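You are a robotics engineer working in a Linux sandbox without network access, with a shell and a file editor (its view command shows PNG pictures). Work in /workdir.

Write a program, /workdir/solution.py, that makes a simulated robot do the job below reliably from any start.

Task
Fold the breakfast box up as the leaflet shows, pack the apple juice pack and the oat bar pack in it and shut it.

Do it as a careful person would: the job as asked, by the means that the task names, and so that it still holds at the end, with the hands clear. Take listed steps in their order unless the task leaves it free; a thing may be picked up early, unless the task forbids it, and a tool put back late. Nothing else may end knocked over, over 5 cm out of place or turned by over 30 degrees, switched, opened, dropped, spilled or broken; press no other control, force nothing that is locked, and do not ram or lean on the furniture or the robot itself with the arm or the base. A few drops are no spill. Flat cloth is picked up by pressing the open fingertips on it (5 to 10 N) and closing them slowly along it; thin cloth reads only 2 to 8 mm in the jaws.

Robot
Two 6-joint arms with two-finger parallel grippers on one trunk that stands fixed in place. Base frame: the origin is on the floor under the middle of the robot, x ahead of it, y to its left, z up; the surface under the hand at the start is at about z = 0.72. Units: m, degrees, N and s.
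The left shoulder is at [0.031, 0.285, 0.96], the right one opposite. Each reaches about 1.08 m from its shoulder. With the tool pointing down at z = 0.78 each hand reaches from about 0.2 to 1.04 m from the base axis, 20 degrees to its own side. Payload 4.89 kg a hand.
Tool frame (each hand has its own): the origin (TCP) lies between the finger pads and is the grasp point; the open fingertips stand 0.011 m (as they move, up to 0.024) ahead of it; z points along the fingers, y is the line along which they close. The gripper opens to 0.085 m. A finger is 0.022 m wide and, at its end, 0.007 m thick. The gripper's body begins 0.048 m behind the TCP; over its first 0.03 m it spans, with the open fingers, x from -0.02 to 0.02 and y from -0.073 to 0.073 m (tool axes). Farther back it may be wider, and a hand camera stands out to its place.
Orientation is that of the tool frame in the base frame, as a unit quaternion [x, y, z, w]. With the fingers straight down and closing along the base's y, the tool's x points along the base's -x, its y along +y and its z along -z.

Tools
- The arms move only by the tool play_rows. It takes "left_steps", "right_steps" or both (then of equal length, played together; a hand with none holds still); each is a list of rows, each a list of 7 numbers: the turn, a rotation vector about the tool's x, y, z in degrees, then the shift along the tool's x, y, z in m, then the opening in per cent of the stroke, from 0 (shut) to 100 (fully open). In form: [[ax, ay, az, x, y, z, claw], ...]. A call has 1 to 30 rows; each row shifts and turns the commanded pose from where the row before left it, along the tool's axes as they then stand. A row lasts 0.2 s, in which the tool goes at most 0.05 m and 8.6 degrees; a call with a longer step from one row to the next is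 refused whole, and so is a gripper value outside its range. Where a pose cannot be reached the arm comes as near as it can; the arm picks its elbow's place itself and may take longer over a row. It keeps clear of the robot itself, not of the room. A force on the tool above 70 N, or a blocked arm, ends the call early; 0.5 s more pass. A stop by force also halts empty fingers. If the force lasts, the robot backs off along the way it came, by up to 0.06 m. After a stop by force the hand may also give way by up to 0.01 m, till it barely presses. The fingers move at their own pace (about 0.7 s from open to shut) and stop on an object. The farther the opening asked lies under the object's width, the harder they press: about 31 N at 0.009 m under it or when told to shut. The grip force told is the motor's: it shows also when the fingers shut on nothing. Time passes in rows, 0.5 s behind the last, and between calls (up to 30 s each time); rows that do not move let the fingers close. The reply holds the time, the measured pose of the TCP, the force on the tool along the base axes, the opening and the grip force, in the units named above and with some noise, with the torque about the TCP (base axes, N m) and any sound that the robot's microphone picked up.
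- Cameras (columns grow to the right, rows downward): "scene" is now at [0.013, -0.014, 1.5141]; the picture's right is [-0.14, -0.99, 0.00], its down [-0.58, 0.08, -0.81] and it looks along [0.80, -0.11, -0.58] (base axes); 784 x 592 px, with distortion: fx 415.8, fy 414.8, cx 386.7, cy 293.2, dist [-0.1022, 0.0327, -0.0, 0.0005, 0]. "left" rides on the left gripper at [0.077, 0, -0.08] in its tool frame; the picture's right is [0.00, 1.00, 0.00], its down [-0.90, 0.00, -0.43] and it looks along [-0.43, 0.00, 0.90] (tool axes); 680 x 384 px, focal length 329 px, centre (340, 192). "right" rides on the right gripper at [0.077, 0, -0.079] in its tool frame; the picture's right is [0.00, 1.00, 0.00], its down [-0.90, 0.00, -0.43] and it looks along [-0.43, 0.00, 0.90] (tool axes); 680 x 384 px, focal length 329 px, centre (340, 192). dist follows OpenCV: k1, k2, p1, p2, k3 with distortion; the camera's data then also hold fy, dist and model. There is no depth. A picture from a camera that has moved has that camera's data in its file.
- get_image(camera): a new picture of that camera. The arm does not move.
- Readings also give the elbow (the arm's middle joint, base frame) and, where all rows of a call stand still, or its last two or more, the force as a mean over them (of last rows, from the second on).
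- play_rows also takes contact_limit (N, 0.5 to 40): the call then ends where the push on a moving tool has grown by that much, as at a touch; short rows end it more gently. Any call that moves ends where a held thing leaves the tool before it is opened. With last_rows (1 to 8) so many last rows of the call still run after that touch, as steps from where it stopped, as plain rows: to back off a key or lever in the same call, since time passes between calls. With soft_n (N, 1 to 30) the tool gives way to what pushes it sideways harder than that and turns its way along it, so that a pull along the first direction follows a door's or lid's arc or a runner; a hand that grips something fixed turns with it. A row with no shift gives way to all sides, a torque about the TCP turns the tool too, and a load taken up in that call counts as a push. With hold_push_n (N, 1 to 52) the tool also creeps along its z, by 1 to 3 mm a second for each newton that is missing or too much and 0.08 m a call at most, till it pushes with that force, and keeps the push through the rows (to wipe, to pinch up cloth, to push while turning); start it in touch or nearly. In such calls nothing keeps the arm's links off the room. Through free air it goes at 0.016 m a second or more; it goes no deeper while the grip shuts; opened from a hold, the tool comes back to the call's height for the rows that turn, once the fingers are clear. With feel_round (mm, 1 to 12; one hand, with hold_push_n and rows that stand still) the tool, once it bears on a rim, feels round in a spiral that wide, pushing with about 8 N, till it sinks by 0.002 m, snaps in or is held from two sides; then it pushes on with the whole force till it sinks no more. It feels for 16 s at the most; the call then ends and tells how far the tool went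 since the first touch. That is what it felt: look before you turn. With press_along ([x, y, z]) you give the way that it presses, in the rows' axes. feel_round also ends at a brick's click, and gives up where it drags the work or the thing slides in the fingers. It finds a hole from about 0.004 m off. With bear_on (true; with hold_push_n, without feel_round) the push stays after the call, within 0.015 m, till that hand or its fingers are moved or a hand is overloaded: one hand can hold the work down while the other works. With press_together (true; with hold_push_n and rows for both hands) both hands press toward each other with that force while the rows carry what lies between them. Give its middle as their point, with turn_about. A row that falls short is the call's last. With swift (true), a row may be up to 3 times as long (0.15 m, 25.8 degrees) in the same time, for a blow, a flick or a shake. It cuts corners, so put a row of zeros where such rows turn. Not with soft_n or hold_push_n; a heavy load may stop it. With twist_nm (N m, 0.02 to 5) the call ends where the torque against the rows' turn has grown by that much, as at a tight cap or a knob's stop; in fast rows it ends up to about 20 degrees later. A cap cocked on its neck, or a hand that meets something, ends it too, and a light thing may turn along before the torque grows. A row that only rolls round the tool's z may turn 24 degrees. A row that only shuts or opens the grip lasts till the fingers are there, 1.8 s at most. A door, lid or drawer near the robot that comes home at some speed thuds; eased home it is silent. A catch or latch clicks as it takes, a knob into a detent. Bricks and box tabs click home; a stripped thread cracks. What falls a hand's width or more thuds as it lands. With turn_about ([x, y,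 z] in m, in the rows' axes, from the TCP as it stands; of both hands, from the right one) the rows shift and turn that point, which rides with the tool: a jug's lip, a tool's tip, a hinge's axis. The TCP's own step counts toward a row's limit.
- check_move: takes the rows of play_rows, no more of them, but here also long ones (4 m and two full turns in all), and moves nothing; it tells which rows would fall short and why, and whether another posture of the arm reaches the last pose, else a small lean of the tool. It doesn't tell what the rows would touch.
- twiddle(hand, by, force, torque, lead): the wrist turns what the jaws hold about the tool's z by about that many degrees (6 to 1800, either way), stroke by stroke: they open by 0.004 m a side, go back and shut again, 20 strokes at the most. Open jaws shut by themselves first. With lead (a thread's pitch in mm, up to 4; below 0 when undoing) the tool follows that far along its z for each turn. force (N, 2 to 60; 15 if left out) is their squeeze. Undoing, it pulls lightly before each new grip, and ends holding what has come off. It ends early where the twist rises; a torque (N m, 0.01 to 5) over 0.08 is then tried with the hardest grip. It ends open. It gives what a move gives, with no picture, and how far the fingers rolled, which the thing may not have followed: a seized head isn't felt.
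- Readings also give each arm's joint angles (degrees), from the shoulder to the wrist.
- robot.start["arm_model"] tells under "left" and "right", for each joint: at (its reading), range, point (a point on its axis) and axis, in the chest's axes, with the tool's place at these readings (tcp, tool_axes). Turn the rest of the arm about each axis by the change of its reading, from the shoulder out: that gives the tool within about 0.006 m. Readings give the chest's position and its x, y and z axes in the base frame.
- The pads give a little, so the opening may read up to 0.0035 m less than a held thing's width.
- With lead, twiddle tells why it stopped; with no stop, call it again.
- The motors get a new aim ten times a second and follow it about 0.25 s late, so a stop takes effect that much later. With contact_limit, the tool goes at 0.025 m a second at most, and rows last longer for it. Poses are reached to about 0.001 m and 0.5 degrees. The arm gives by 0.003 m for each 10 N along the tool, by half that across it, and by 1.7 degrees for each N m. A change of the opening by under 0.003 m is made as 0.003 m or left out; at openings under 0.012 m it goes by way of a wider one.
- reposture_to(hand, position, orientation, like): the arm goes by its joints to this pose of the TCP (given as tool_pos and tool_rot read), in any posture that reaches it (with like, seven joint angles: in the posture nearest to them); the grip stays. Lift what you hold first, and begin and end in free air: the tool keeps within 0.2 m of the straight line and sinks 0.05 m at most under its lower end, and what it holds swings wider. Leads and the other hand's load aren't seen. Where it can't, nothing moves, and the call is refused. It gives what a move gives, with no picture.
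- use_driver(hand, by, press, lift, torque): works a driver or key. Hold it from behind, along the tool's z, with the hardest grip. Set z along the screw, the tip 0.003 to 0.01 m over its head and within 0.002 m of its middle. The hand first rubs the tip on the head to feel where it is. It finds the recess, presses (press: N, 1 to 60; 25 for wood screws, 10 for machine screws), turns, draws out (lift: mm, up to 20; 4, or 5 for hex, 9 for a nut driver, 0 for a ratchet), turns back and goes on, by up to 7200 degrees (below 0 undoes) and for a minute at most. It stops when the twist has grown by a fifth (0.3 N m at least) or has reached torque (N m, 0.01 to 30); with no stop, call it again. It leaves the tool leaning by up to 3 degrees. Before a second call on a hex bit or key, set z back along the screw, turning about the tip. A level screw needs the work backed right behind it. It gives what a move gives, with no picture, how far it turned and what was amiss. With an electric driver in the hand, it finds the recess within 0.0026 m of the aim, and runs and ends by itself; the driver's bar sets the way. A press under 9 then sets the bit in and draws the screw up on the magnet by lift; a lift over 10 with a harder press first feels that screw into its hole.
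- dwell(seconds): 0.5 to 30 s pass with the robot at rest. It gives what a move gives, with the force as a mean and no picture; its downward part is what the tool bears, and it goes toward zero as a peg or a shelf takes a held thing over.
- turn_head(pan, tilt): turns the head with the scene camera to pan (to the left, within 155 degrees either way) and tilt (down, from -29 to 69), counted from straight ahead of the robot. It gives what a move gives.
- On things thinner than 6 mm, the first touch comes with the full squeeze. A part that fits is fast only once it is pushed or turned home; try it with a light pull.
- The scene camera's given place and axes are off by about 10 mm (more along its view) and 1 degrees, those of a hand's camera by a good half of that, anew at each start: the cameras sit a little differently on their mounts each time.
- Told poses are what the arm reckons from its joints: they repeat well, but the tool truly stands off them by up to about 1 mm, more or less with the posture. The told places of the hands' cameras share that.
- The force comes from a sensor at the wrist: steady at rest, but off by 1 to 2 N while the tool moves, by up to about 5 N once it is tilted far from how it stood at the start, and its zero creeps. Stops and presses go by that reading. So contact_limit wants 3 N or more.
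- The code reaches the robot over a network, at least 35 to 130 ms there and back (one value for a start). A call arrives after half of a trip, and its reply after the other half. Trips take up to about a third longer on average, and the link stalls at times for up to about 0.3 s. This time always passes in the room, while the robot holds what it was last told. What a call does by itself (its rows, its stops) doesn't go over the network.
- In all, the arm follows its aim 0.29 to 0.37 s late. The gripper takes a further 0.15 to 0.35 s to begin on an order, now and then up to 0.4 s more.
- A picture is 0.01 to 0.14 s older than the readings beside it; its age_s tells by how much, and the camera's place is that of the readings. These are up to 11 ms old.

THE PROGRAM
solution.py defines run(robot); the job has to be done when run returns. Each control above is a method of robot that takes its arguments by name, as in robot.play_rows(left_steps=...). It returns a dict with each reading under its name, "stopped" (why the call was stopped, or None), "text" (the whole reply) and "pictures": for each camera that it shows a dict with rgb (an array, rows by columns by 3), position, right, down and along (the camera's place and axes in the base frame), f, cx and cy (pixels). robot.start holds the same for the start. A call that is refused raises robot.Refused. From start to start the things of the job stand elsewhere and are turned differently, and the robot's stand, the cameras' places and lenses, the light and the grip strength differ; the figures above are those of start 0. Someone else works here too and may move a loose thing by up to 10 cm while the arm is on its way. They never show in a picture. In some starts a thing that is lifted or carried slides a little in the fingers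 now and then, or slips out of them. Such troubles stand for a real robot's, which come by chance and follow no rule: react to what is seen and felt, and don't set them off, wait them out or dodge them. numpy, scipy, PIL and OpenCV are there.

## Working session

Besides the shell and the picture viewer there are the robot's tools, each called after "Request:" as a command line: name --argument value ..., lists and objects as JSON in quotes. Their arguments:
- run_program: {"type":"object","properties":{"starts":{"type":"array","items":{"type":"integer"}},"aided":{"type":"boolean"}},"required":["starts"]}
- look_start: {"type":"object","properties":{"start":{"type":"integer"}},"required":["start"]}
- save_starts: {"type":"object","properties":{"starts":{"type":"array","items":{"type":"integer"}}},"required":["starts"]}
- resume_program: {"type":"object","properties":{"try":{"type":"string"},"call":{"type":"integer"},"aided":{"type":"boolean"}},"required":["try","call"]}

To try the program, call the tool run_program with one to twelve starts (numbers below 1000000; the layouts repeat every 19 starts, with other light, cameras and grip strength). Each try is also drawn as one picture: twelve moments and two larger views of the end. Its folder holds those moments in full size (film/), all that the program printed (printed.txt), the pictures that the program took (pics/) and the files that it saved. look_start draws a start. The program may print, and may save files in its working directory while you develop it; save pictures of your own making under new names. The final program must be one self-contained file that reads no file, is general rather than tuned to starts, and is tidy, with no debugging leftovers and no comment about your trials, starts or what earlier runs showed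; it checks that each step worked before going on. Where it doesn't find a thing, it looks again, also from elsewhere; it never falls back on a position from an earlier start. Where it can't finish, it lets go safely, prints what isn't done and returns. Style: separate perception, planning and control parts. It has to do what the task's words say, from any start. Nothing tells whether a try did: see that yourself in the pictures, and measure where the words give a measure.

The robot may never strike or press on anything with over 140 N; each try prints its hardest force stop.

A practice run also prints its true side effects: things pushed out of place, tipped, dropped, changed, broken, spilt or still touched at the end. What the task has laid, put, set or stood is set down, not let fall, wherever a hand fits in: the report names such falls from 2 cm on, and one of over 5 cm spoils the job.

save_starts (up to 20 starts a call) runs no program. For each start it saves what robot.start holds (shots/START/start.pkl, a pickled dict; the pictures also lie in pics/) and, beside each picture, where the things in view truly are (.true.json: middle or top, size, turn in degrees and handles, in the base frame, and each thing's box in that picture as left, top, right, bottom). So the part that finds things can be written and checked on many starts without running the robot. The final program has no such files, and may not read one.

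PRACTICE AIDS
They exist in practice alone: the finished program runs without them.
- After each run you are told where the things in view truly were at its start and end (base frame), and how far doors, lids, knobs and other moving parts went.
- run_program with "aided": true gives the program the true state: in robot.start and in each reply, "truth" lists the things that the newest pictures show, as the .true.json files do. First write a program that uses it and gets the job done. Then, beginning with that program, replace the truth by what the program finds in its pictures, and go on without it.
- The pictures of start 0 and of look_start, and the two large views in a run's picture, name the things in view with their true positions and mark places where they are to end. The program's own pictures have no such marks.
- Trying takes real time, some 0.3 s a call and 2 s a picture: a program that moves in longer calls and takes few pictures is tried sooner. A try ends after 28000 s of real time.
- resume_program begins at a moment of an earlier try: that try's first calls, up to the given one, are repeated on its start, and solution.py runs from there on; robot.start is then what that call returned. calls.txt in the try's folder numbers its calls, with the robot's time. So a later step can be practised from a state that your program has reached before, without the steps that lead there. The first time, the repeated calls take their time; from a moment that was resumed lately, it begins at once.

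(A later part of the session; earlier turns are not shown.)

```bash
cd /workdir; cat dev/ph.py
```

```text
from lib import *
D=ori([0,0,-1],[0,-1,0])
def tb(c,cam='scene'):
    r=c.robot.get_image(camera=cam); tshow(r); B=truebox(r); return B
def drag(c,B,G,pts=((-0.13,0.02),(0.13,0.02))):
    H=('left','right')
    c.play({h:path(c,h,[P(B,[*p,0.015],D)])+path(c,h,[P(B,[*p,0.015],D)])[-1:] for h,p in zip(H,pts)})
    c.play({h:path(c,h,[P(B,[*p,0.0],D)],0.004) for h,p in zip(H,pts)})
    G2=Box(B.o+(G.o-B.o)*1.15,-90)
    c.play({h:c.line(h,*P(G2,[*p,0.0],D),n=int(np.linalg.norm(G2.o-B.o)/0.01)+2) for h,p in zip(H,pts)})
    c.play({h:path(c,h,[P(G2,[*p,0.03],D)]) for h,p in zip(H,pts)})
def corner(th,k=0.5,extra=0.012):
    a=np.radians(th); b=a*(1+k); return A(0.059+0.069*np.cos(a)+(0.1145+extra)*np.cos(b),0.069*np.sin(a)+(0.1145+extra)*np.sin(b))
R1=ry(55)@D
RL=rx(15)@ry(-25)@ori([0,0,-1],[-1,0,0])
def seesaw(c,B):
    c.play({'left':path(c,'left',[P(B,[-0.0,-0.078,0.03],RL)]),'right':path(c,'right',[P(B,[0.13,0.1,0.12],D),P(B,[0.13,0.262,0.075],R1)])})
    mv(c,'left',P(B,[0,-0.078,0.009],RL))
    mv(c,'left',P(B,[0,-0.078,-0.0125],RL),step=0.003); c.show('left'); tshow(c.last)
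    mv(c,'right',P(B,[0.06,0.25,0.075],R1),P(B,[0.06,0.238,0.075],R1))
    mv(c,'left',P(B,[0,-0.078,0.012],RL),step=0.003); tshow(c.last)
    mv(c,'left',P(B,[0,-0.078,0.04],RL),P(B,[-0.045,-0.01,0.04],RL),P(B,[-0.045,-0.01,0.025],RL)); snap(c,'scene')
    mv(c,'left',P(B,[-0.045,-0.01,0.006],RL),step=0.003); c.show('left'); tshow(c.last)
    press(c,'left',25); c.show('left'); tshow(c.last)
def turn(c,h,pivot,axis,deg,n):
    p,R=c.cmd[h]; out=[]
    for t in np.arange(1,n+1)/n:
        Q=Rot.from_rotvec(A(*axis)*np.radians(deg*t)).as_matrix(); out.append((pivot+Q@(p-pivot),Q@R,c.claw[h]))
    return out
def seesaw(c,B,edge):
    RC=ori([0,0,-1],[-1,0,0]); cl=50
    c.play({'left':path(c,'left',[P(B,[-0.03,-0.029,0.02],RC,cl)]),'right':path(c,'right',[P(B,[0.13,0.1,0.12],D),P(B,[0.12,0.262,0.055],R1)])})
    mv(c,'left',P(B,[-0.03,-0.029,0.001],RC,cl),step=0.004); c.show('left')
    press(c,'left',12,3); c.show('left'); tshow(c.last)
    piv=B.p(0,edge,0); ax=B.R[:,0]
    c.play({'left':turn(c,'left',piv,ax,22,6)},hold_push_n=12,bear_on=True); c.show('left'); tshow(c.last)
    mv(c,'right',P(B,[0.06,0.246,0.05],R1)); tshow(c.last)
    c.play({'left':turn(c,'left',piv,ax,-22,6)},hold_push_n=25,bear_on=True); c.show('left'); c.show('right'); tshow(c.last)
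def wall(sg,th,r,off=0.0015):
    t=np.radians(th); return sg*(0.059+r*np.cos(t)+off*np.sin(t)),0.0015+r*np.sin(t)-off*np.cos(t)
RB=rz(8)@R1
def backpose(B,th,X=0.06):
    t=np.radians(th); rho=np.interp(th,[80,112],[0.19,0.105])
    off=0.0015+0.011*np.sin(t)+(0.026*np.cos(t) if th<90 else -0.0055*np.cos(t))
    return P(B,[X,*wall(1,th,rho,off)],RB)
def back2(c,B):
    mv(c,'right',*[backpose(B,t) for t in (80,65,50,38)]); snap(c,'scene')
    RC=c.cmd['left'][1]
    release(c,'left',0.03)
    H=rx(46)@D
    mv(c,'left',P(B,[0,-0.01,0.035],H,60),P(B,[0,-0.01,0.015],H,60))
    mv(c,'left',P(B,[0,-0.01,0.009],H,60),step=0.003); c.show('left')
    press(c,'left',25); c.show('left'); B=tb(c)
    for ths in ((50,60,70,80,88),(96,104,112),(118,123),(127,)):
        mv(c,'right',*[backpose(B,t) for t in ths],step=0.03); c.show('right'); tshow(c.last)
    c.robot.dwell(seconds=2.5); snap(c,'scene')
    mv(c,'right',*[backpose(B,t) for t in (118,108,98,88,78,66)],P(B,[0.13,0.16,0.17],RB),step=0.04); snap(c,'scene')
    return B

def touch(pt,n,R,claw=0,back=0.0):
    """box-frame pose whose foremost fingertip corner lies in the plane through pt with normal n"""
    n=A(*n); n=n/np.linalg.norm(n); w=0.0425*claw/100+0.0065
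    lead=abs(n@R[:,0])*0.011+abs(n@R[:,1])*w
    return A(*pt)-n*(lead+back)
RF=ry(10)@rx(35)@D
def frontpose(B,th,X=0.03):
    t=np.radians(th); n=A(0,np.sin(t),np.cos(t))
    if th<55: return P(B,A(X,*wall(-1,th,0.0683))+0.017*RF[:,2]+0.012*RF[:,0],RF)
    return P(B,touch([X,*wall(-1,th,0.051)],n,RF),RF)
def front(c,B):
    mv(c,'left',(c.cmd['left'][0]+[0,0,0.03],c.cmd['left'][1],c.claw['left']+6)); c.sync('left')
    H=rx(3)@ry(-22)@D
    p,R,_=frontpose(B,0)
    c.play({'left':path(c,'left',[P(B,[-0.025,0.032,0.04],H,0),P(B,[-0.025,0.032,0.012],H,0)]),'right':path(c,'right',[P(B,[0.22,0.0,0.17],ry(30)@D),P(B,[0.06,-0.15,0.06],RF),(p-0.04*R[:,2]+0.005*R[:,0],R,0),(p+0.005*R[:,0],R,0)])})
    mv(c,'left',P(B,[-0.025,0.032,0.003],H,0),step=0.003)
    press(c,'left',25); c.show('left'); B=tb(c)
    for ths in (range(0,41,10),range(50,91,10),(100,110,118,125),(130,135),(140,145),(150,155)):
        mv(c,'right',*[frontpose(B,t) for t in ths],step=0.03); c.show('right'); tshow(c.last)
    c.robot.dwell(seconds=2.5); snap(c,'scene')
    mv(c,'right',*[frontpose(B,t) for t in (145,130,115,100,85,70)],P(B,[0.06,-0.13,0.09],RF)); snap(c,'scene','right')

def drag2(c,B,G,pts=((-0.13,0.02),(0.13,0.02)),over=1.15):
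    H=('left','right')
    c.play({h:path(c,h,[P(B,[*p,0.06],D),P(B,[*p,0.015],D)]) for h,p in zip(H,pts)})
    c.play({h:path(c,h,[P(B,[*p,0.0],D)],0.004) for h,p in zip(H,pts)})
    y0=np.degrees(np.arctan2(B.R[1,0],B.R[0,0])); y1=np.degrees(np.arctan2(G.R[1,0],G.R[0,0])); dy=(y1-y0+180)%360-180
    n=int(max(np.linalg.norm(G.o-B.o)/0.01,abs(dy)/3))+2
    S=[Box(B.o+(G.o-B.o)*over*t,y0+dy*over*t) for t in np.arange(1,n+1)/n]
    c.play({h:[P(s,[*p,0.0],D) for s in S] for h,p in zip(H,pts)})
    c.play({h:path(c,h,[P(S[-1],[*p,0.03],D)]) for h,p in zip(H,pts)})

def lerpR(x,xs,Rs):
    from scipy.spatial.transform import Slerp
    return Slerp(xs,Rot.from_matrix(np.array(Rs)))(np.clip(x,xs[0],xs[-1])).as_matrix()
def wallpush(B,sg,th,r,X,R):
    t=np.radians(th); n=A(0,-sg*np.sin(t),np.cos(t))
    return P(B,touch([X,*wall(sg,th,r)],n,R),R)
RB2=rx(-40)@ry(55)@D; RB3=rx(-38)@ry(25)@D
def backpath(B):
    a=[backpose(B,t,0.065) for t in (50,60,70,80)]
    a+=[wallpush(B,1,88,0.15,0.07,RB),wallpush(B,1,90,0.11,0.07,rx(-22)@RB),wallpush(B,1,92,0.06,0.07,RB2),wallpush(B,1,100,0.052,0.05,RB3)]
    return a
def backover(B,th): return wallpush(B,1,th,0.052,0.05,RB3)
HB=rx(24)@D
def lift(c,h,dz=0.03):
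    p,R=c.cmd[h]
    if not mv(c,h,(p+[0,0,dz],R,c.claw[h]+(6 if c.claw[h]>0 else 0))): mv(c,h,(p+[0,0,dz],R,c.claw[h]))
    c.sync(h)
def holdat(c,B,h,pt,R,claw,force=25,above=0.03):
    lead=0.011*abs(R[2,0])+(0.0065+0.0425*claw/100)*abs(R[2,1])
    mv(c,h,P(B,[*pt,above],R,claw),P(B,[*pt,0.012+lead],R,claw))
    mv(c,h,P(B,[*pt,0.002+lead],R,claw),step=0.004)
    press(c,h,force); c.show(h,'hold')
def back3(c,B):
    mv(c,'right',*[backpose(B,t) for t in (80,65,50,38)])
    lift(c,'left'); holdat(c,B,'left',(0.01,-0.02),HB,60); B=tb(c)
    mv(c,'right',*backpath(B),step=0.03); c.show('right'); tshow(c.last)
    for ths in ((110,120,130),(138,145),(150,155)):
        mv(c,'right',*[backover(B,t) for t in ths],step=0.03); c.show('right'); tshow(c.last)
    c.robot.dwell(seconds=6); snap(c,'scene')
    mv(c,'right',*[backover(B,t) for t in (145,130,115,100,85,75)],P(B,[0.17,0.12,0.08],RB3),P(B,[0.22,0.06,0.15],ry(30)@D)); snap(c,'scene')
def earR(s,tilt=50): return ry(s*tilt)@D
def earpose(B,s,e,ph,r=0.04,z=0.022,lean=0.001):
    t=np.radians(ph); d=A(s*np.cos(t),-e*np.sin(t),0); n=A(-s*np.sin(t),-e*np.cos(t),0); R=earR(s)
    return P(B,touch(A(s*0.0899,e*(0.059+lean),z)+r*d,n,R,back=0.0015),R)

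def front3(c,B):
    lift(c,'left')
    H=rx(3)@ry(-22)@D
    p,R,_=frontpose(B,0)
    c.play({'left':path(c,'left',[P(B,[-0.025,0.03,0.04],H,0)]),'right':path(c,'right',[P(B,[0.22,-0.05,0.15],ry(30)@D),P(B,[0.06,-0.15,0.06],RF),(p-0.04*R[:,2]+0.005*R[:,0],R,0),(p+0.005*R[:,0],R,0)])})
    holdat(c,B,'left',(-0.025,0.03),H,0); B=tb(c)
    for ths in (range(0,91,10),(100,110,118,125,130,135),(140,145,150,155),(160,)):
        mv(c,'right',*[frontpose(B,t) for t in ths],step=0.03); c.show('right'); tshow(c.last)
    c.robot.dwell(seconds=6); snap(c,'scene')
    mv(c,'right',*[frontpose(B,t) for t in (145,130,115,100,85,70)],P(B,[0.06,-0.13,0.09],RF),P(B,[0.18,-0.11,0.09],earR(1))); snap(c,'scene')
def ears(c,B,s,top=146):
    h='right' if s>0 else 'left'; o='left' if s>0 else 'right'
    for e in (-1,1):
        p,R,_=earpose(B,s,e,-58)
        mv(c,h,P(B,[s*0.19,e*0.05,0.085],earR(s)),P(B,[s*0.16,e*0.12,0.07],earR(s)),(p,R,0))
        mv(c,h,*[earpose(B,s,e,t) for t in (-40,-25,-10,5,20,35,50,65,80,95,110,122,134,top)],step=0.03); c.show(h); tshow(c.last)
        c.robot.dwell(seconds=6); snap(c,'scene')
        mv(c,h,*[earpose(B,s,e,t) for t in (130,110,90,70)],P(B,[s*0.17,e*0.03,0.05],earR(s))); snap(c,'scene')

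def HS(s): return ry(-s*10)@ori([0,0,-1],[-s,0,0])
def dirn(a): return A(np.cos(np.radians(a)),np.sin(np.radians(a)))
def liftpose(B,s,al,r=0.128,Y=-0.055,skew=12):
    R=rz(-s*skew)@ry(s*55)@D; q=A(0.0932,0.0015)+r*dirn(al)-0.007*dirn(al+90)
    return P(B,[s*q[0],Y,q[1]],R)
def twopose(B,s,up,lo,Y=-0.005):
    v=up-lo; w=np.linalg.norm(v); tilt=np.degrees(np.arctan2(v[1],-v[0])); m=(up+lo)/2; claw=float(np.clip(w/0.085*100,0,100))
    return P(B,[s*m[0],Y,m[1]],ry(s*tilt)@D,claw)
def raisepose(B,s,al,w=0.072,Y=-0.005):
    up=A(0.0932,0.0015)+0.124*dirn(al)-0.004*dirn(al+90)
    return twopose(B,s,up,up-w*dirn(180-58),Y)
def rollpose(B,s,be,out=0.0945,r=0.048):
    h2=A(0.0932,0.0706)+0.0068*dirn(90+be/2); up=h2+r*dirn(90+be)-0.0015*dirn(180+be)
    if be<45: return twopose(B,s,up,up-0.072*dirn(180-58))
    lo=A(out,np.interp(be,[45,70,90,120,145],[0.05,0.045,0.042,0.036,0.0335]))
    if be>145: up[1]=lo[1]=max(up[1],0.028)
    return twopose(B,s,up,lo)
def side(c,B,s):
    h='right' if s>0 else 'left'; R=rz(-s*12)@ry(s*55)@D
    mv(c,h,P(B,[s*0.27,-0.058,0.04],R),P(B,[s*0.258,-0.058,-0.012],R),P(B,[s*0.222,-0.055,-0.029],R))
    mv(c,h,*[liftpose(B,s,a) for a in (-5,5,15,25,35,45)],step=0.02); c.show(h); tshow(c.last)
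    mv(c,h,liftpose(B,s,55,0.124,-0.005,0),step=0.02); snap(c,'scene')
    mv(c,h,*[raisepose(B,s,55+k,0.012*k) for k in (1,2,3,4,5,6)],still=2); c.show(h); tshow(c.last)
    for al in ((70,80),(90,)):
        mv(c,h,*[raisepose(B,s,a) for a in al],step=0.015); c.show(h); tshow(c.last)
    for bes in ((10,20,30,45),(52,60,68,76),(84,92,100,108),(114,120,126,132,138),(144,150,156,162)):
        mv(c,h,*[rollpose(B,s,b) for b in bes],step=0.01); c.show(h); tshow(c.last)
        if bes[0] in (52,114): snap(c,'scene',h)

def corners(c,h,B):
    p,R=c.meas(h); return np.array([B.inv(p+R@A(x,y,TIP)) for x in (-.011,.011) for y in (-.0065,.0065)])
def wallangle(c,h,B,sg):
    q=corners(c,h,B); u=sg*q[:,1]-0.059; z=q[:,2]-0.0015
    return (np.degrees(np.arctan2(z,u)+np.arcsin(0.0015/np.hypot(u,z)))).max()
def overfold(c,B,h,sg,pose,start,goal,name):
    t=start
    for i in range(6):
        mv(c,h,pose(t),step=0.004,still=1); a=wallangle(c,h,B,sg); print(f'   cmd {t:.0f} est {a:.1f} true',angles(c.last).get(name),c.last[h+'_wrist_force'])
        if a>goal-1 or np.linalg.norm(c.last[h+'_wrist_force'])>40: break
        t+=min(goal-a,6)
    c.robot.dwell(seconds=5); snap(c,'scene')
def front4(c,B,goal=156):
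    lift(c,'left')
    H=rx(3)@ry(-22)@D
    p,R,_=frontpose(B,0)
    c.play({'left':path(c,'left',[P(B,[-0.025,0.03,0.04],H,0)]),'right':path(c,'right',[P(B,[0.22,-0.05,0.15],ry(30)@D),P(B,[0.06,-0.15,0.06],RF),(p-0.04*R[:,2]+0.005*R[:,0],R,0),(p+0.005*R[:,0],R,0)])})
    holdat(c,B,'left',(-0.025,0.03),H,0); B=tb(c)
    mv(c,'right',*[frontpose(B,t) for t in (*range(0,141,10),150)],step=0.03); B=tb(c)
    overfold(c,B,'right',-1,lambda t:frontpose(B,t),160,goal,'front wall')
    mv(c,'right',*[frontpose(B,t) for t in (160,145,130,115,100,85)],P(B,[0.04,-0.09,0.1],RF),P(B,[0.18,-0.05,0.11],ry(30)@D)); snap(c,'scene')

def yawof(B): return np.degrees(np.arctan2(B.R[1,0],B.R[0,0]))
def shove(c,B,G,h,pt,R,claw,over=1.15):
    lead=0.011*abs(R[2,0])+(0.0065+0.0425*claw/100)*abs(R[2,1])
    mv(c,h,P(B,[*pt,0.012+lead],R,claw))
    mv(c,h,P(B,[*pt,0.0+lead],R,claw),step=0.004)
    dy=(yawof(G)-yawof(B)+180)%360-180; n=int(max(np.linalg.norm(G.o-B.o)/0.01,abs(dy)/3))+2
    c.play({h:[P(Box(B.o+(G.o-B.o)*over*t,yawof(B)+dy*over*t),[*pt,lead],R,claw) for t in np.arange(1,n+1)/n]})

def earR(s,tilt=50): return ry(s*tilt)@D
def earpose(B,s,e,ph,r=0.04,z=0.022,lean=0.001):
    tilt=np.interp(ph,[10,60],[58,50]) if e>0 else 42
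    R=earR(s,tilt)
    if ph<0: return P(B,[s*0.128,e*(0.0725+lean-0.054*np.sin(np.radians(ph))),0.026],R)
    t=np.radians(ph); d=A(s*np.cos(t),-e*np.sin(t),0); n=A(-s*np.sin(t),-e*np.cos(t),0)
    return P(B,touch(A(s*0.0899,e*(0.059+lean),np.interp(ph,[10,60],[0.026,z]))+r*d,n,R,back=0.0015),R)
def ears(c,B,s,top=148):
    h='right' if s>0 else 'left'
    for e in (-1,1):
        p,R,_=earpose(B,s,e,-55); Rb=B.R.T@R
        mv(c,h,P(B,[s*0.19,e*0.04,0.06],Rb),P(B,[s*0.175,e*0.118,0.055],Rb),(p,R,0))
        mv(c,h,*[earpose(B,s,e,t) for t in (-30,-15,0,10,20,35,50,65,80,95,110,122,134,top)],step=0.03); tshow(c.last)
        c.robot.dwell(seconds=5)
        mv(c,h,*[earpose(B,s,e,t) for t in (130,110,90,70)],P(B,[s*0.17,e*0.03,0.05],earR(s))); tshow(c.last)
def side(c,B,s):
    h='right' if s>0 else 'left'; R=rz(-s*12)@ry(s*55)@D
    mv(c,h,P(B,[s*0.27,-0.058,0.04],R),P(B,[s*0.262,-0.058,0.02],R))
    assert mv(c,h,P(B,[s*0.256,-0.058,-0.012],R),P(B,[s*0.222,-0.055,-0.029],R),step=0.005,contact_limit=10)
    mv(c,h,*[liftpose(B,s,a) for a in (-5,5,15,25,35,45)],liftpose(B,s,55,0.124,-0.005,0),step=0.02); tshow(c.last)
    mv(c,h,*[raisepose(B,s,55+k,0.012*k) for k in (1,2,3,4,5,6)],still=2)
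    mv(c,h,*[raisepose(B,s,a) for a in (70,80,90)],step=0.015); tshow(c.last)
    for bes in ((10,20,30,45),(52,60,68,76),(84,92,100,108),(114,120,126,132,138),(144,150,156,162)):
        mv(c,h,*[rollpose(B,s,b) for b in bes],step=0.01); c.show(h); tshow(c.last)
        if bes[0] in (84,144): snap(c,h)

def rollpose(B,s,be,out=0.0945,Y=-0.003):
    r=np.interp(be,[0,45,80,110,150,172],[0.052,0.042,0.028,0.028,0.036,0.045])
    a1=np.interp(be,[0,28,85,130,180],[0,14,68,85,90])
    h2=A(0.0932,0.0706)+0.0068*dirn(90+a1); up=h2+r*dirn(90+be)-0.0015*dirn(180+be)
    tilt=np.interp(be,[45,90,120,150],[58,32,14,0])
    if be<45: return twopose(B,s,up,up-np.interp(be,[0,45],[0.072,0.064])*dirn(180-58),Y)
    return twopose(B,s,up,A(out,up[1]-(out-up[0])*np.tan(np.radians(tilt))),Y)

def rollpose(B,s,be,out=0.0945,Y=-0.003,r=0.048):
    h2=A(0.0932,0.0706)+0.0068*dirn(90+be*0.42); up=h2+r*dirn(90+be)-0.0015*dirn(180+be)
    if be<45: return twopose(B,s,up,up-0.072*dirn(180-58),Y)
    lo=A(out,np.interp(be,[45,70,90,120,145],[0.05,0.045,0.042,0.036,0.0335]))
    if be>145: lo[1]=up[1]
    return twopose(B,s,up,lo,Y)
def pinchpose(B,s,w,z,out=0.0945,Y=-0.003): return twopose(B,s,A(out-w,z),A(out,z),Y)
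def pinchpose(B,s,w,z,out=0.0945,Y=-0.003,lean=0):
    return P(B,[s*(out-w/2),Y,z],rx(lean)@D,w/0.085*100)
def nudge(c,B,s,to=91):
    h='right' if s>0 else 'left'
    for e in (1,-1):
        R=earR(s,50 if e>0 else 42); y=0.0715-0.053*np.tan(np.radians(to-90))
        mv(c,h,P(B,[s*0.135,e*0.06,0.055],R),P(B,[s*0.125,e*0.095,0.055],R),P(B,[s*0.075,e*0.092,0.052],R),P(B,[s*0.075,e*(y+0.005),0.052],R),step=0.03)
        mv(c,h,P(B,[s*0.075,e*y,0.052],R),step=0.003,still=1); c.show(h); tshow(c.last)
        mv(c,h,P(B,[s*0.075,e*0.082,0.052],R),P(B,[s*0.08,e*0.09,0.052],R),P(B,[s*0.135,e*0.09,0.055],R),step=0.03); tshow(c.last)
def raise_(c,B,s):
    h='right' if s>0 else 'left'; R=rz(-s*12)@ry(s*55)@D
    mv(c,h,P(B,[s*0.27,-0.058,0.04],R),P(B,[s*0.262,-0.058,0.02],R))
    assert mv(c,h,P(B,[s*0.256,-0.058,-0.012],R),P(B,[s*0.222,-0.055,-0.029],R),step=0.005,contact_limit=10)
    mv(c,h,*[liftpose(B,s,a) for a in (-5,5,15,25,35,45)],liftpose(B,s,55,0.124,-0.005,0),step=0.02)
    mv(c,h,*[raisepose(B,s,55+k,0.012*k) for k in (1,2,3,4,5,6)],still=2)
    mv(c,h,*[raisepose(B,s,a) for a in (70,80,90)],step=0.015); tshow(c.last)
def shw(c,B,h):
    a=angles(c.last); print((B.inv(c.meas(h)[0])*1000).round(1),c.last[h+'_wrist_force'],c.last[h+'_width'],[a.get(h+' '+k) for k in ('outer wall','wall top','inner wall','back ear','front ear')],a.get('back wall'),a.get('front wall'))
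def RBs(s): return rx(-38)@ry(s*25)@D
def nudgeposes(B,s,e,to=91):
    if e>0:
        R=RBs(s); w=lambda t:wallpush(B,1,t,0.052,s*0.06,R)
        return [P(B,[s*0.2,0.06,0.06],earR(s,50)),P(B,[s*0.19,0.14,0.05],rx(-19)@ry(s*45)@D),P(B,[s*0.12,0.13,0.05],R),P(B,[s*0.06,0.10,0.052],R),w(78)],w(to)
    R=earR(s,42); y=0.0715-0.053*np.tan(np.radians(to-90))
    return [P(B,[s*0.135,-0.06,0.055],R),P(B,[s*0.125,-0.09,0.055],R),P(B,[s*0.075,-0.09,0.052],R),P(B,[s*0.075,-0.08,0.052],R)],P(B,[s*0.075,-y,0.052],R)
def nudge(c,B,s,e,to=91):
    h='right' if s>0 else 'left'; way,end=nudgeposes(B,s,e,to)
    mv(c,h,*way); mv(c,h,end,step=0.004,still=1); c.show(h); tshow(c.last)
    mv(c,h,way[-1],step=0.006); mv(c,h,*way[-2::-1]); tshow(c.last)
def twopose(B,s,up,lo,Y=-0.005,lean=0):
    v=up-lo; w=np.linalg.norm(v); tilt=np.degrees(np.arctan2(v[1],-v[0])); m=(up+lo)/2; claw=float(np.clip(w/0.085*100,0,100))
    return P(B,[s*m[0],Y,m[1]+0.011*np.sin(np.radians(lean))],ry(s*tilt)@rx(lean)@D,claw)
def rollpose(B,s,be,out=0.0945):
    r=np.interp(be,[100,150],[0.048,0.056]); lean=np.interp(be,[115,150],[0,24]); Y=np.interp(be,[115,150],[-0.003,0.015])
    h2=A(0.0932,0.0706)+0.0068*dirn(90+min(be*0.8,95)); up=h2+r*dirn(90+be)-0.0015*dirn(180+be)
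    if be<45: return twopose(B,s,up,up-0.072*dirn(180-58),Y)
    lo=A(out,np.interp(be,[45,70,90,120,145],[0.05,0.045,0.042,0.034,0.023]))
    if be>145: lo[1]=up[1]
    return twopose(B,s,up,lo,Y,lean)
def shw(c,B,h):
    a=angles(c.last); print((B.inv(c.meas(h)[0])*1000).round(1),c.last[h+'_wrist_force'],c.last[h+'_width'],c.last[h+'_gripper_force'],[a.get(h+' '+k) for k in ('outer wall','wall top','inner wall','back ear','front ear')],a.get('back wall'),a.get('front wall'))
def roll(c,B,s):
    h='right' if s>0 else 'left'
    mv(c,h,*[rollpose(B,s,b) for b in (10,20,30,45,52,60,68,76,84,92,100,108,114,120,126,132,138,144,150,155)],step=0.01,rstep=5); shw(c,B,h)
    pp=lambda w,z:pinchpose(B,s,w,z,Y=0.015,lean=24)
    mv(c,h,pp(0.029,0.0225),pp(0.025,0.023),pp(0.021,0.0235),pp(0.017,0.0245),pp(0.0135,0.0255),step=0.002,still=2); shw(c,B,h)
    mv(c,h,pp(0.010,0.0255),still=2); shw(c,B,h)
    c.last=c.robot.play_rows(**{h+'_steps':[[0]*6+[c.claw[h]]]*8},hold_push_n=42,press_along=list(c.cmd[h][1].T@A(0,0,-1))); c.sync(h); shw(c,B,h); print(c.last.get('heard'))
    p,R=c.cmd[h]
    mv(c,h,(p,R,30),still=3); shw(c,B,h)
    mv(c,h,(p+[0,0,0.1],R,30)); snap(c,'scene')
def roll(c,B,s):
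    h='right' if s>0 else 'left'
    def pp(w,z,cl=None):
        p,R,k=pinchpose(B,s,w,z,Y=0.015,lean=24); return p,R,k if cl is None else cl/0.085*100
    mv(c,h,*[rollpose(B,s,b) for b in (10,20,30,45,52,60,68,76,84,92,100,108,114,120,126,132,138,144,150,155)],step=0.01,rstep=5); shw(c,B,h)
    mv(c,h,pp(0.029,0.0225),pp(0.025,0.023),pp(0.021,0.0235),pp(0.017,0.0245),pp(0.0135,0.0255),step=0.002,still=2); shw(c,B,h)
    mv(c,h,pp(0.0098,0.0255,0.008),still=2); shw(c,B,h)
    mv(c,h,pp(0.0098,-0.002,0.008),step=0.003); shw(c,B,h)
    mv(c,h,pp(0.0098,0.012,0.008),step=0.005); shw(c,B,h)
    p,R=c.cmd[h]
    mv(c,h,(p,R,30),still=3); shw(c,B,h)
    mv(c,h,(p+[0,0,0.1],R,30)); snap(c,'scene')

def park(c,h,x=0.5,y=0.33,z=0.98,claw=100):
    s=1 if h=='left' else -1
    p,R=c.cmd[h]; mv(c,h,(A(p[0],p[1],max(p[2],0.98)),R,c.claw[h]),(A(x,s*y,z),DOWN,claw))
def packin(c,B,h,name,Y,depth,tilt=0,squeeze=0.003):
    T=truth(c.robot.get_image(camera='scene')); T.update(truth(c.robot.get_image(camera=h))); t=T[name]; L,W,Ht=t['size']
    s=1 if h=='right' else -1
    goal=ori([0,0,-1],[s,0,0])          # camera outwards
    g=np.degrees(np.arctan2((B.R@goal)[1,0],(B.R@goal)[0,0])); ref=180+s*45
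    yaw=ref+(t['yaw']-ref+90)%180-90
    K=Box(t['centre'],yaw); R=ori([0,0,-1],[1,0,0]); op=min(100,(W+0.03)/0.085*100); cl=(W-squeeze)/0.085*100
    tool=(0,0,tipz(cl))
    mv(c,h,P(K,[0,0,0.25],R,op,tool),P(K,[0,0,Ht+0.01],R,op,tool)); mv(c,h,P(K,[0,0,Ht-depth],R,op,tool),step=0.01)
    mv(c,h,P(K,[0,0,Ht-depth],R,cl,tool),still=4); c.show(h); print(c.last[h+'_gripper_force'])
    G=rx(-tilt)@goal; z=0.003+Ht-depth+W/2*np.sin(np.radians(tilt))
    mv(c,h,P(K,[0,0,0.08],R,cl,tool),P(B,[s*0.28,max(B.inv(K.o)[1],0),0.08],B.R.T@K.R@R,cl,tool),P(B,[s*0.26,-0.02,0.11],G,cl,tool),P(B,[0,-0.015,0.11],G,cl,tool),P(B,[0,Y,0.09],G,cl,tool),P(B,[0,Y,z+0.01],G,cl,tool),step=0.03); c.show(h)
    mv(c,h,P(B,[0,Y,z],G,cl,tool),step=0.003,still=1); c.show(h)
    op=(W+0.005)/0.085*100
    mv(c,h,P(B,[0,Y,z],G,op,tool),still=3); c.show(h)
    mv(c,h,P(B,[0,Y+0.004,z+depth+0.006],G,op,tool),step=0.008)
    return goal

def packin(c,B,h,name,Y,depth,tilt=0,squeeze=0.003):
    T=truth(c.robot.get_image(camera='scene')); T.update(truth(c.robot.get_image(camera=h))); t=T[name]; L,W,Ht=t['size']
    s=1 if h=='right' else -1
    goal=ori([0,0,-1],[s,0,0])          # camera outwards
    ref=180+s*45
    yaw=ref+(t['yaw']-ref+90)%180-90
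    K=Box(t['centre'],yaw); R=ori([0,0,-1],[1,0,0]); op=min(100,(W+0.03)/0.085*100); cl=(W-squeeze)/0.085*100
    tool=(0,0,tipz(cl)+Ht/2-depth)
    mv(c,h,P(K,[0,0,0.25],R,op,tool),P(K,[0,0,Ht/2+0.03],R,op,tool)); mv(c,h,P(K,[0,0,Ht/2],R,op,tool),step=0.01)
    mv(c,h,P(K,[0,0,Ht/2],R,cl,tool),still=4); c.show(h); print(c.last[h+'_gripper_force'])
    G=rx(tilt)@goal; z=0.0035+Ht/2+W/2*abs(np.sin(np.radians(tilt)))
    mv(c,h,P(K,[0,0,0.08],R,cl,tool),P(B,[s*0.28,max(B.inv(K.o)[1],0),0.08],B.R.T@K.R@R,cl,tool),P(B,[s*0.26,-0.02,0.11],G,cl,tool),P(B,[0,-0.015,0.11],G,cl,tool),P(B,[0,Y,0.09],G,cl,tool),P(B,[0,Y,z+0.01],G,cl,tool),step=0.03); c.show(h)
    mv(c,h,P(B,[0,Y,z],G,cl,tool),step=0.003,still=1); c.show(h)
    op=(W+0.005)/0.085*100
    mv(c,h,P(B,[0,Y,z],G,op,tool),still=3); c.show(h)
    mv(c,h,P(B,[0,Y,z+depth+0.006],G,op,tool),P(B,[0,-0.015,0.07],G,op,tool),step=0.01)
def pk(c,B,cam):
    T=truth(c.robot.get_image(camera=cam)); b=T['breakfast box']; N=Box(b['centre'],b['yaw'])
    print(b['centre'],b['yaw'],[(k[:5],(N.inv(T[k]['centre'])*1000).round(),T[k]['yaw']) for k in ('oat bar pack','apple juice pack') if k in T]); return N

HINGE=A(0,0.059,0.0705)
def PL(B,lam,pt,R,claw=0,tool=None): return P(B,HINGE+rx(lam)@A(*pt),rx(lam)@R,claw,tool)
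def lidpinch(B,s,lam,claw,back=0.0):
    R=ry(s*50)@ori([0,0,-1],[s,0,0])
    return PL(B,lam,A(s*0.056,0,0.104)-back*R[:,2],R,claw,(0,0,TIP))
def wingpose(B,s,lam,th,r=0.043,u=0.068):
    R=ry(s*62)@D
    t=np.radians(th); d=A(s*np.cos(t),-np.sin(t),0); n=A(-s*np.sin(t),-np.cos(t),0)
    return PL(B,lam,touch(A(s*0.082,0,u)+r*d,n,R,back=0.0015),R)
def flappinch(B,s,lam,ph,claw,back=0.0,obl=40):
    R=ry(s*obl)@ori([0,0,-1],[s,0,0])
    return PL(B,lam,A(0,0,0.1145)+rx(ph)@(A(s*0.03,0,0.025)-back*R[:,2]),rx(ph)@R,claw,(0,0,TIP))
def rimpose(B,s,dz=0,claw=55):
    R=ry(s*28)@ori([0,0,-1],[s,0,0])
    return P(B,[s*0.099,-0.003,0.0695+dz],R,claw)
def dY(a): return A(-np.sin(np.radians(a)),np.cos(np.radians(a)))
def straddle(B,lam,ph,a,b,X=0.02):
    """front fingertip on the flap at a from the ridge, back fingertip on the lid at b"""
    K=HINGE[1:]+0.1145*dY(lam)
    f=K+a*dY(lam+ph)-0.0015*dY(lam+ph+90); k=K-b*dY(lam)-0.0015*dY(lam+90)
    v=k-f; w=np.linalg.norm(v); m=(k+f)/2
    return P(B,[X,*m],rx(np.degrees(np.arctan2(v[1],v[0])))@ori([0,0,-1],[1,0,0]),min(100,w/0.085*100))
def lidpinch(B,s,lam,claw,back=0.0):
    R=ry(s*42)@ori([0,0,-1],[s,0,0])
    return PL(B,lam,A(s*0.054,0,0.103)-back*R[:,2],R,claw,(0,0,TIP))
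def wing(c,B,s,lam,top=158):
    h,o=('right','left') if s>0 else ('left','right')
    R=ry(s*62)@D
    c.play({o:path(c,o,[lidpinch(B,-s,lam,45,0.12),lidpinch(B,-s,lam,45,0.05)]),h:path(c,h,[PL(B,lam,[s*0.2,0.0,0.1],R),PL(B,lam,[s*0.19,0.035,0.085],R)])})
    mv(c,o,lidpinch(B,-s,lam,45),step=0.015); mv(c,o,lidpinch(B,-s,lam,0),still=3); c.show(o); snap(c,'scene')
    mv(c,h,PL(B,lam,[s*0.125,0.03,0.068],R),*[wingpose(B,s,lam,t) for t in (0,15,30,45,60,75,90,105,120,135,148,top)],step=0.03); c.show(h); snap(c,'scene')
    c.robot.dwell(seconds=5)
    mv(c,h,*[wingpose(B,s,lam,t) for t in (140,120,100,80,60)],PL(B,lam,[s*0.2,-0.04,0.1],R)); snap(c,'scene')
    mv(c,o,lidpinch(B,-s,lam,45),still=3); mv(c,o,lidpinch(B,-s,lam,45,0.12)); snap(c,'scene')
def vee(B,k,t,w,X=0.0,obl=40):
    """back fingertip corner at k=(Y,z); the front one w away, the pair tilted by t"""
    R=rx(t)@ry(obl)@ori([0,0,-1],[1,0,0]); cl=min(100,w/0.085*100)
    m=k-w/2*dirn(t)
    return P(B,[X,*m],R,cl,(0.011,0,tipz(cl)))
def onlid(lam,b): return HINGE[1:]+(0.1145-b)*dY(lam)-0.0015*dY(lam+90)
def onflap(lam,ph,a): return HINGE[1:]+0.1145*dY(lam)+a*dY(lam+ph)-0.0015*dY(lam+ph+90)
def straddle(B,lam,ph,a,b):
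    k=onlid(lam,b); v=k-onflap(lam,ph,a)
    return vee(B,k,np.degrees(np.arctan2(v[1],v[0])),np.linalg.norm(v))
def closing(B,lam0=-33):
    o=[(lam0,54,vee(B,onlid(lam0,0.014)+[0.03,0.03],-50,0.085)),(lam0,54,vee(B,onlid(lam0,0.014)+[0.012,-0.002],-50,0.085))]
    o+=[(l,54,vee(B,onlid(l,np.interp(l,[-30,20],[0.014,0.028])),np.interp(l,[0,35],[-50,-42]),0.085)) for l in (-33,-20,-10,0,10,20,30,36)]
    o+=[(38,54,vee(B,onlid(38,0.028),-38,0.068))]
    o+=[(l,p,straddle(B,l,p,a,0.028)) for l,p,a in ((40,60,0.038),(41,75,0.037),(42,90,0.036),(44,103,0.035),(47,114,0.035),(52,115,0.035),(57,115,0.035),(62,114,0.034),(66,110,0.033))]
    o+=[(l,90,vee(B,onlid(l,0.028),t,w)) for l,t,w in ((68,4,0.056),(72,-4,0.058),(78,-12,0.058),(85,-12,0.055),(92,-10,0.05))]
    return o
def flap(c,B,lam,top=92):
    f=lambda ph,cl,back=0:flappinch(B,1,lam,ph,cl,back,30)
    c.play({'left':path(c,'left',[rimpose(B,-1,0.1),rimpose(B,-1,0.015)]),'right':path(c,'right',[f(0,45,0.09),f(0,45,0.06)])})
    mv(c,'left',rimpose(B,-1,0.002),step=0.004); press(c,'left',15); c.show('left'); B=tb(c)
    mv(c,'right',f(0,45),step=0.02); mv(c,'right',f(0,0),still=3); c.show('right')
    mv(c,'right',*[f(t,0) for t in np.linspace(0,top,14)[1:]]); c.show('right'); snap(c,'scene')
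    c.robot.dwell(seconds=5)
    mv(c,'right',*[f(t,0) for t in np.linspace(top,0.587*top,7)[1:]]); mv(c,'right',f(0.587*top,45),still=3)
    mv(c,'right',f(0.587*top,45,0.06)); snap(c,'scene')
    return B
def closing(B,lam0=-33):
    b=0.038
    o=[(lam0,54,vee(B,onlid(lam0,0.014)+[0.015,0.03],-46,0.085)),(lam0,54,vee(B,onlid(lam0,0.014)+[0.012,-0.002],-46,0.085))]
    o+=[(l,54,vee(B,onlid(l,np.interp(l,[-30,30],[0.014,b])),-46,0.085)) for l in (-33,-20,-10,0,10,20,30,36)]
    o+=[(38,54,vee(B,onlid(38,b),-42,0.078))]
    o+=[(l,p,straddle(B,l,p,a,b)) for l,p,a in ((40,60,0.038),(41,75,0.037),(42,90,0.036),(44,103,0.035),(47,114,0.035),(52,115,0.035),(57,115,0.035),(62,114,0.034),(66,110,0.033))]
    o+=[(l,90,vee(B,onlid(l,b),t,w)) for l,t,w in ((68,4,0.062),(72,-4,0.066),(78,-12,0.066),(85,-12,0.066),(91,-10,0.066))]
    return o
def closing(B,lam0=-33):
    b=0.036
    o=[(lam0,54,vee(B,onlid(lam0,0.01)+[0.015,0.03],-46,0.085)),(lam0,54,vee(B,onlid(lam0,0.01)+[0.012,-0.002],-46,0.085))]
    o+=[(l,54,vee(B,onlid(l,np.interp(l,[14,36],[0.009,b])),-46,0.085)) for l in (-33,-20,-10,0,14,22,30,36)]
    o+=[(38,54,vee(B,onlid(38,b),-42,0.078))]
    o+=[(l,p,straddle(B,l,p,a,b)) for l,p,a in ((40,60,0.036),(41,75,0.036),(42,90,0.035),(44,103,0.034),(47,114,0.034),(52,115,0.034),(57,115,0.034),(62,114,0.034),(66,110,0.033))]
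    o+=[(l,90,vee(B,onlid(l,b),t,w)) for l,t,w in ((68,4,0.062),(72,-4,0.066),(78,-12,0.066),(85,-12,0.066),(91,-10,0.066))]
    return o
```

```bash
cd /workdir; cat dev/lib.py; cat solution.py; cat dev/mont.py; cat tmp/top.py
```

```text
import numpy as np, time, os, sys
from scipy.spatial.transform import Rotation as Rot
np.set_printoptions(precision=4,suppress=True,linewidth=200)
def rx(a): return Rot.from_euler('x',a,degrees=True).as_matrix()
def ry(a): return Rot.from_euler('y',a,degrees=True).as_matrix()
def rz(a): return Rot.from_euler('z',a,degrees=True).as_matrix()
DOWN=np.diag([-1.,1,-1])
A=lambda *x: np.array(x,float)
class Ctl:
    def __init__(s,robot):
        s.robot=robot; s.last=robot.start; s.cmd={}; s.claw={}
        for h in ('left','right'):
            s.sync(h); s.claw[h]=float(np.clip(s.last[h+'_width']/0.085*100,0,100))
            if s.claw[h]<2: s.claw[h]=0.
            if s.claw[h]>98: s.claw[h]=100.
    def meas(s,h): return np.array(s.last[h+'_tool_pos']),Rot.from_quat(s.last[h+'_tool_rot']).as_matrix()
    def sync(s,h): s.cmd[h]=s.meas(h)
    def rows(s,h,poses):
        p,R=s.cmd[h]; out=[]
        for q,Q,c in poses:
            out.append([*map(float,Rot.from_matrix(R.T@Q).as_rotvec(degrees=True)),*map(float,R.T@(q-p)),float(c)])
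            p,R=q,Q
        return out
    def play(s,paths,**kw):
        n=max(len(v) for v in paths.values())
        paths={h:v+[v[-1]]*(n-len(v)) for h,v in paths.items()}
        for i in range(0,n,30):
            a={h+'_steps':s.rows(h,v[i:i+30]) for h,v in paths.items()}
            s.last=s.robot.play_rows(**a,**kw)
            for h,v in paths.items():
                q,Q,c=v[i:i+30][-1]; s.cmd[h]=(q,Q); s.claw[h]=c
            for l in s.last['text'].split('\n'):
                if l.split(':')[0] not in s.last and not l.startswith('stopped'): print('  NOTE',l)
            for k in s.last:
                if 'sound' in k or 'hear' in k: print('  SOUND',k,s.last[k])
            if s.last['stopped']:
                ('as much as was asked' in s.last['stopped']) or print('  STOP',s.last['stopped'][:140])
                for h in paths: s.sync(h)
                return False
            if 'short' in s.last['text']:
                print('  SHORT',[l[:200] for l in s.last['text'].split('\n') if 'short' in l])
                for h in paths: s.sync(h)
                return False
        return True
    def line(s,h,q,Q=None,claw=None,step=0.04,rstep=8,start=None,n=None):
        p,R=start or s.cmd[h]; Q=R if Q is None else Q; q=np.array(q,float)
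        c=s.claw[h] if claw is None else claw
        w=Rot.from_matrix(R.T@Q).as_rotvec()
        n=n or max(1,int(np.ceil(max(np.linalg.norm(q-p)/step,np.degrees(np.linalg.norm(w))/rstep))))
        return [(p+(q-p)*t,R@Rot.from_rotvec(w*t).as_matrix(),c) for t in np.arange(1,n+1)/n]
    def go(s,h,q,Q=None,claw=None,step=0.04,rstep=8,**kw):
        return s.play({h:s.line(h,q,Q,claw,step,rstep)},**kw)
    def show(s,h,tag=''):
        p,R=s.meas(h); q,Q=s.cmd[h]
        print(f"{tag} t={s.last['t']} {h} p={p} err={(p-q)*1000} rot={np.degrees(Rot.from_matrix(R@Q.T).magnitude()):.1f} F={s.last[h+'_wrist_force']} w={s.last[h+'_width']} j={s.last[h+'_joint angles']}")
def truth(r):
    return {t['name'].replace('breakfast box ',''):t for t in r['truth']} if isinstance(r.get('truth'),list) else {t['name'].replace('breakfast box ',''):t for t in r['truth']['things']}
def angles(r):
    return {k:t['now'] for k,t in truth(r).items() if 'now' in t}
TIP=0.0237
def ori(z,x):
    z=np.array(z,float); z/=np.linalg.norm(z); x=np.array(x,float); x=x-z*(x@z); x/=np.linalg.norm(x)
    return np.column_stack([x,np.cross(z,x),z])
class Box:
    def __init__(s,c,yaw): s.o=A(c[0],c[1],0.72); s.R=rz(yaw)
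    def p(s,*v): return s.o+s.R@A(*v)
    def pose(s,pt,R,tool=(0,0,TIP)):
        Q=s.R@R; return s.o+s.R@A(*pt)-Q@A(*tool),Q
    def inv(s,p): return s.R.T@(A(*p)-s.o)
def truebox(r):
    T=truth(r); b=T['breakfast box']; yaw=b['yaw']
    if 'left inner wall' in T and 'right inner wall' in T and abs(T['left outer wall']['now'])<2:
        v=A(*T['right inner wall']['handles'][0])-T['left inner wall']['handles'][0]; yaw=np.degrees(np.arctan2(v[1],v[0]))
    return Box(b['centre'],yaw)
def tshow(r):
    b=truth(r).get('breakfast box',{})
    print('   box',b.get('centre'),b.get('yaw'),b.get('tilt'),{''.join(w[0] for w in k.split()):round(v) for k,v in angles(r).items()})
def tshow(r):
    b=truth(r).get('breakfast box',{})
    print('   box',b.get('centre'),b.get('yaw'),b.get('tilt'),' '.join(''.join(w[0] for w in k.split())+f'={v:.0f}' for k,v in sorted(angles(r).items()) if abs(v)>0.5))
def _show(s,h,tag=''):
    p,R=s.meas(h); q,Q=s.cmd[h]
    print(f"{tag} t={s.last['t']} {h[0]} p={p} e={((p-q)*1000).round(1)} r={np.degrees(Rot.from_matrix(R@Q.T).magnitude()):.1f} F={s.last[h+'_wrist_force']} w={s.last[h+'_width']}")
Ctl.show=_show

def hold(c,B,h,pt,R,claw=0,tool=(0,0,TIP),force=20):
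    c.go(h,*B.pose([pt[0],pt[1],0.015],R,tool),claw=claw)
    c.go(h,*B.pose([pt[0],pt[1],-0.002],R,tool),step=0.004,contact_limit=4)
    c.last=c.robot.play_rows(**{h+'_steps':[[0]*6+[claw]]*5},hold_push_n=force,bear_on=True,press_along=list(c.cmd[h][1].T@A(0,0,-1))); c.sync(h); c.show(h,'hold')

def tipz(claw): return 0.0237-0.013*(claw/100)**2.5
def P(B,pt,R,claw=0,tool=None):
    return (*B.pose(pt,R,tool if tool is not None else (0,0,tipz(claw))),claw)
def path(c,h,poses,step=0.04,rstep=8):
    out=[]; st=c.cmd[h]
    for p,R,cl in poses:
        out+=c.line(h,p,R,cl,step,rstep,start=st); st=(p,R)
    return out
def mv(c,h,*poses,step=0.04,rstep=8,still=0,**kw):
    o=path(c,h,poses,step,rstep)
    return c.play({h:o+[o[-1]]*still},**kw)
def press(c,h,force=20,n=4):
    c.last=c.robot.play_rows(**{h+'_steps':[[0]*6+[c.claw[h]]]*n},hold_push_n=force,bear_on=True,press_along=list(c.cmd[h][1].T@A(0,0,-1))); c.sync(h)
def release(c,h,dz=0.02):
    c.go(h,c.cmd[h][0]+[0,0,dz]); c.sync(h)
def hold(c,B,h,pt,R,force=25):
    mv(c,h,P(B,[pt[0],pt[1],0.015],R))
    mv(c,h,P(B,[pt[0],pt[1],0.0],R),step=0.004,contact_limit=4)
    press(c,h,force); c.show(h,'hold')
def snap(c,*cams):
    for k in cams: tshow(c.robot.get_image(camera=k))
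_play=Ctl.play
import re
def _play2(s,paths,**kw):
    n=max(len(v) for v in paths.values())
    paths={h:v+[v[-1]]*(n-len(v)) for h,v in paths.items()}
    while n:
        m=min(n,30)
        s.last=s.robot.play_rows(**{h+'_steps':s.rows(h,v[:m]) for h,v in paths.items()},**kw)
        for h,v in paths.items():
            q,Q,c=v[m-1]; s.cmd[h]=(q,Q); s.claw[h]=c
        for l in s.last['text'].split('\n'):
            if l.split(':')[0] not in s.last and not l.startswith('stopped'): print('  NOTE',l)
        for k in s.last:
            if 'sound' in k or 'hear' in k: print('  SOUND',k,s.last[k])
        st=s.last['stopped']
        if st and 'held thing left' in st:
            m=int(re.search(r'row (\d+)',st).group(1))-1; print('  (left tool)')
            for h in paths: s.sync(h)
            lead={h:s.line(h,v[m][0],v[m][1],v[m][2],step=0.02,rstep=6) for h,v in paths.items()}; k=max(map(len,lead.values()))
            paths={h:s.line(h,v[m][0],v[m][1],v[m][2],n=k)+v[m+1:] for h,v in paths.items()}
            n=len(next(iter(paths.values()))); continue
        if st:
            ('as much as was asked' in st) or print('  STOP',st[:140])
            for h in paths: s.sync(h)
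            return False
        if 'short' in s.last['text']:
            print('  SHORT',[l[:200] for l in s.last['text'].split('\n') if 'short' in l])
            for h in paths: s.sync(h)
            return False
        paths={h:v[m:] for h,v in paths.items()}; n-=m
    return True
Ctl.play=_play2
import sys,os,time,pickle
sys.path.insert(0,'/workdir/dev')
from ph import *
def run(robot):
    c=Ctl(robot); B=tb(c); h='right'; c.claw['left']=55
    o=[p for _,_,p in closing(B)]
    mv(c,h,vee(B,A(0.1,0.26),-10,0.085))
    for a,b in ((0,3),(3,10),(10,16),(16,18),(18,20),(20,23),(23,25)):
        assert mv(c,h,*o[a:b],step=0.012,rstep=5); c.show(h); snap(c,'scene')
    robot.dwell(seconds=8)
    p,R=c.cmd[h]; mv(c,h,(p+[0,0,0.06],R,c.claw[h]),step=0.01); snap(c,'scene')
    lift(c,'left'); park(c,'left'); park(c,'right'); robot.dwell(seconds=10); snap(c,'scene')
import sys,glob,os
from PIL import Image, ImageDraw
run=sys.argv[1]
run=sorted(glob.glob(f'/workdir/runs/{run}*'))[-1]
fs=sorted(f for f in glob.glob(run+'/pics/*.png') if not os.path.basename(f).startswith('000'))
sel=sys.argv[2] if len(sys.argv)>2 else ':'
fs=eval(f'fs[{sel}]') if ':' in sel else [fs[int(i)] for i in sel.split(',')]
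cols=int(sys.argv[3]) if len(sys.argv)>3 else 2
crop=eval(sys.argv[4]) if len(sys.argv)>4 else (242,200,542,370)
ims=[]
for f in fs:
    im=Image.open(f).convert('RGB')
    if 'scene' in f: im=im.crop(crop).resize((680,384),Image.LANCZOS)
    else: im=im.rotate(180)
    ImageDraw.Draw(im).text((4,4),os.path.basename(f),fill=(255,255,0))
    ims.append(im)
rows=(len(ims)+cols-1)//cols
W=Image.new('RGB',(680*cols,384*rows))
for i,im in enumerate(ims): W.paste(im,((i%cols)*680,(i//cols)*384))
W.save('/workdir/tmp/a.png'); print([os.path.basename(f) for f in fs])
import pickle, numpy as np, cv2
def proj(p, P):
    d=P-p['position']
    x=d@p['right']; y=d@p['down']; z=d@p['along']
    x=x/z;y=y/z
    if 'dist' in p and p['dist'] is not None:
        k1,k2,p1,p2,k3=p['dist']; r2=x*x+y*y
        s=1+k1*r2+k2*r2*r2+k3*r2**3
        x,y=x*s+2*p1*x*y+p2*(r2+2*x*x), y*s+p1*(r2+2*y*y)+2*p2*x*y
    return p['cx']+p['f']*x, p['cy']+p.get('fy',p['f'])*y
def top(p,x0=0.35,x1=1.2,y0=-0.6,y1=0.7,res=0.0025,z=0.723):
    xs=np.arange(x1,x0,-res); ys=np.arange(y1,y0,-res)
    X,Y=np.meshgrid(xs,ys,indexing='ij')
    u,v=proj(p,np.stack([X,Y,np.full_like(X,z)],-1))
    return cv2.remap(p['rgb'],u.astype('f4'),v.astype('f4'),cv2.INTER_CUBIC)
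if __name__=='__main__':
    ims=[]
    for s in range(19):
        d=pickle.load(open(f'shots/{s}/start.pkl','rb'))
        t=top(d['pictures']['scene']).copy()
        cv2.putText(t,str(s),(5,25),0,0.9,(255,255,0),2)
        ims.append(t)
    ims.append(np.zeros_like(ims[0]))
    W=np.vstack([np.hstack(ims[i*4:i*4+4]) for i in range(5)])
    cv2.imwrite('tmp/tops.png',W[...,::-1])
```

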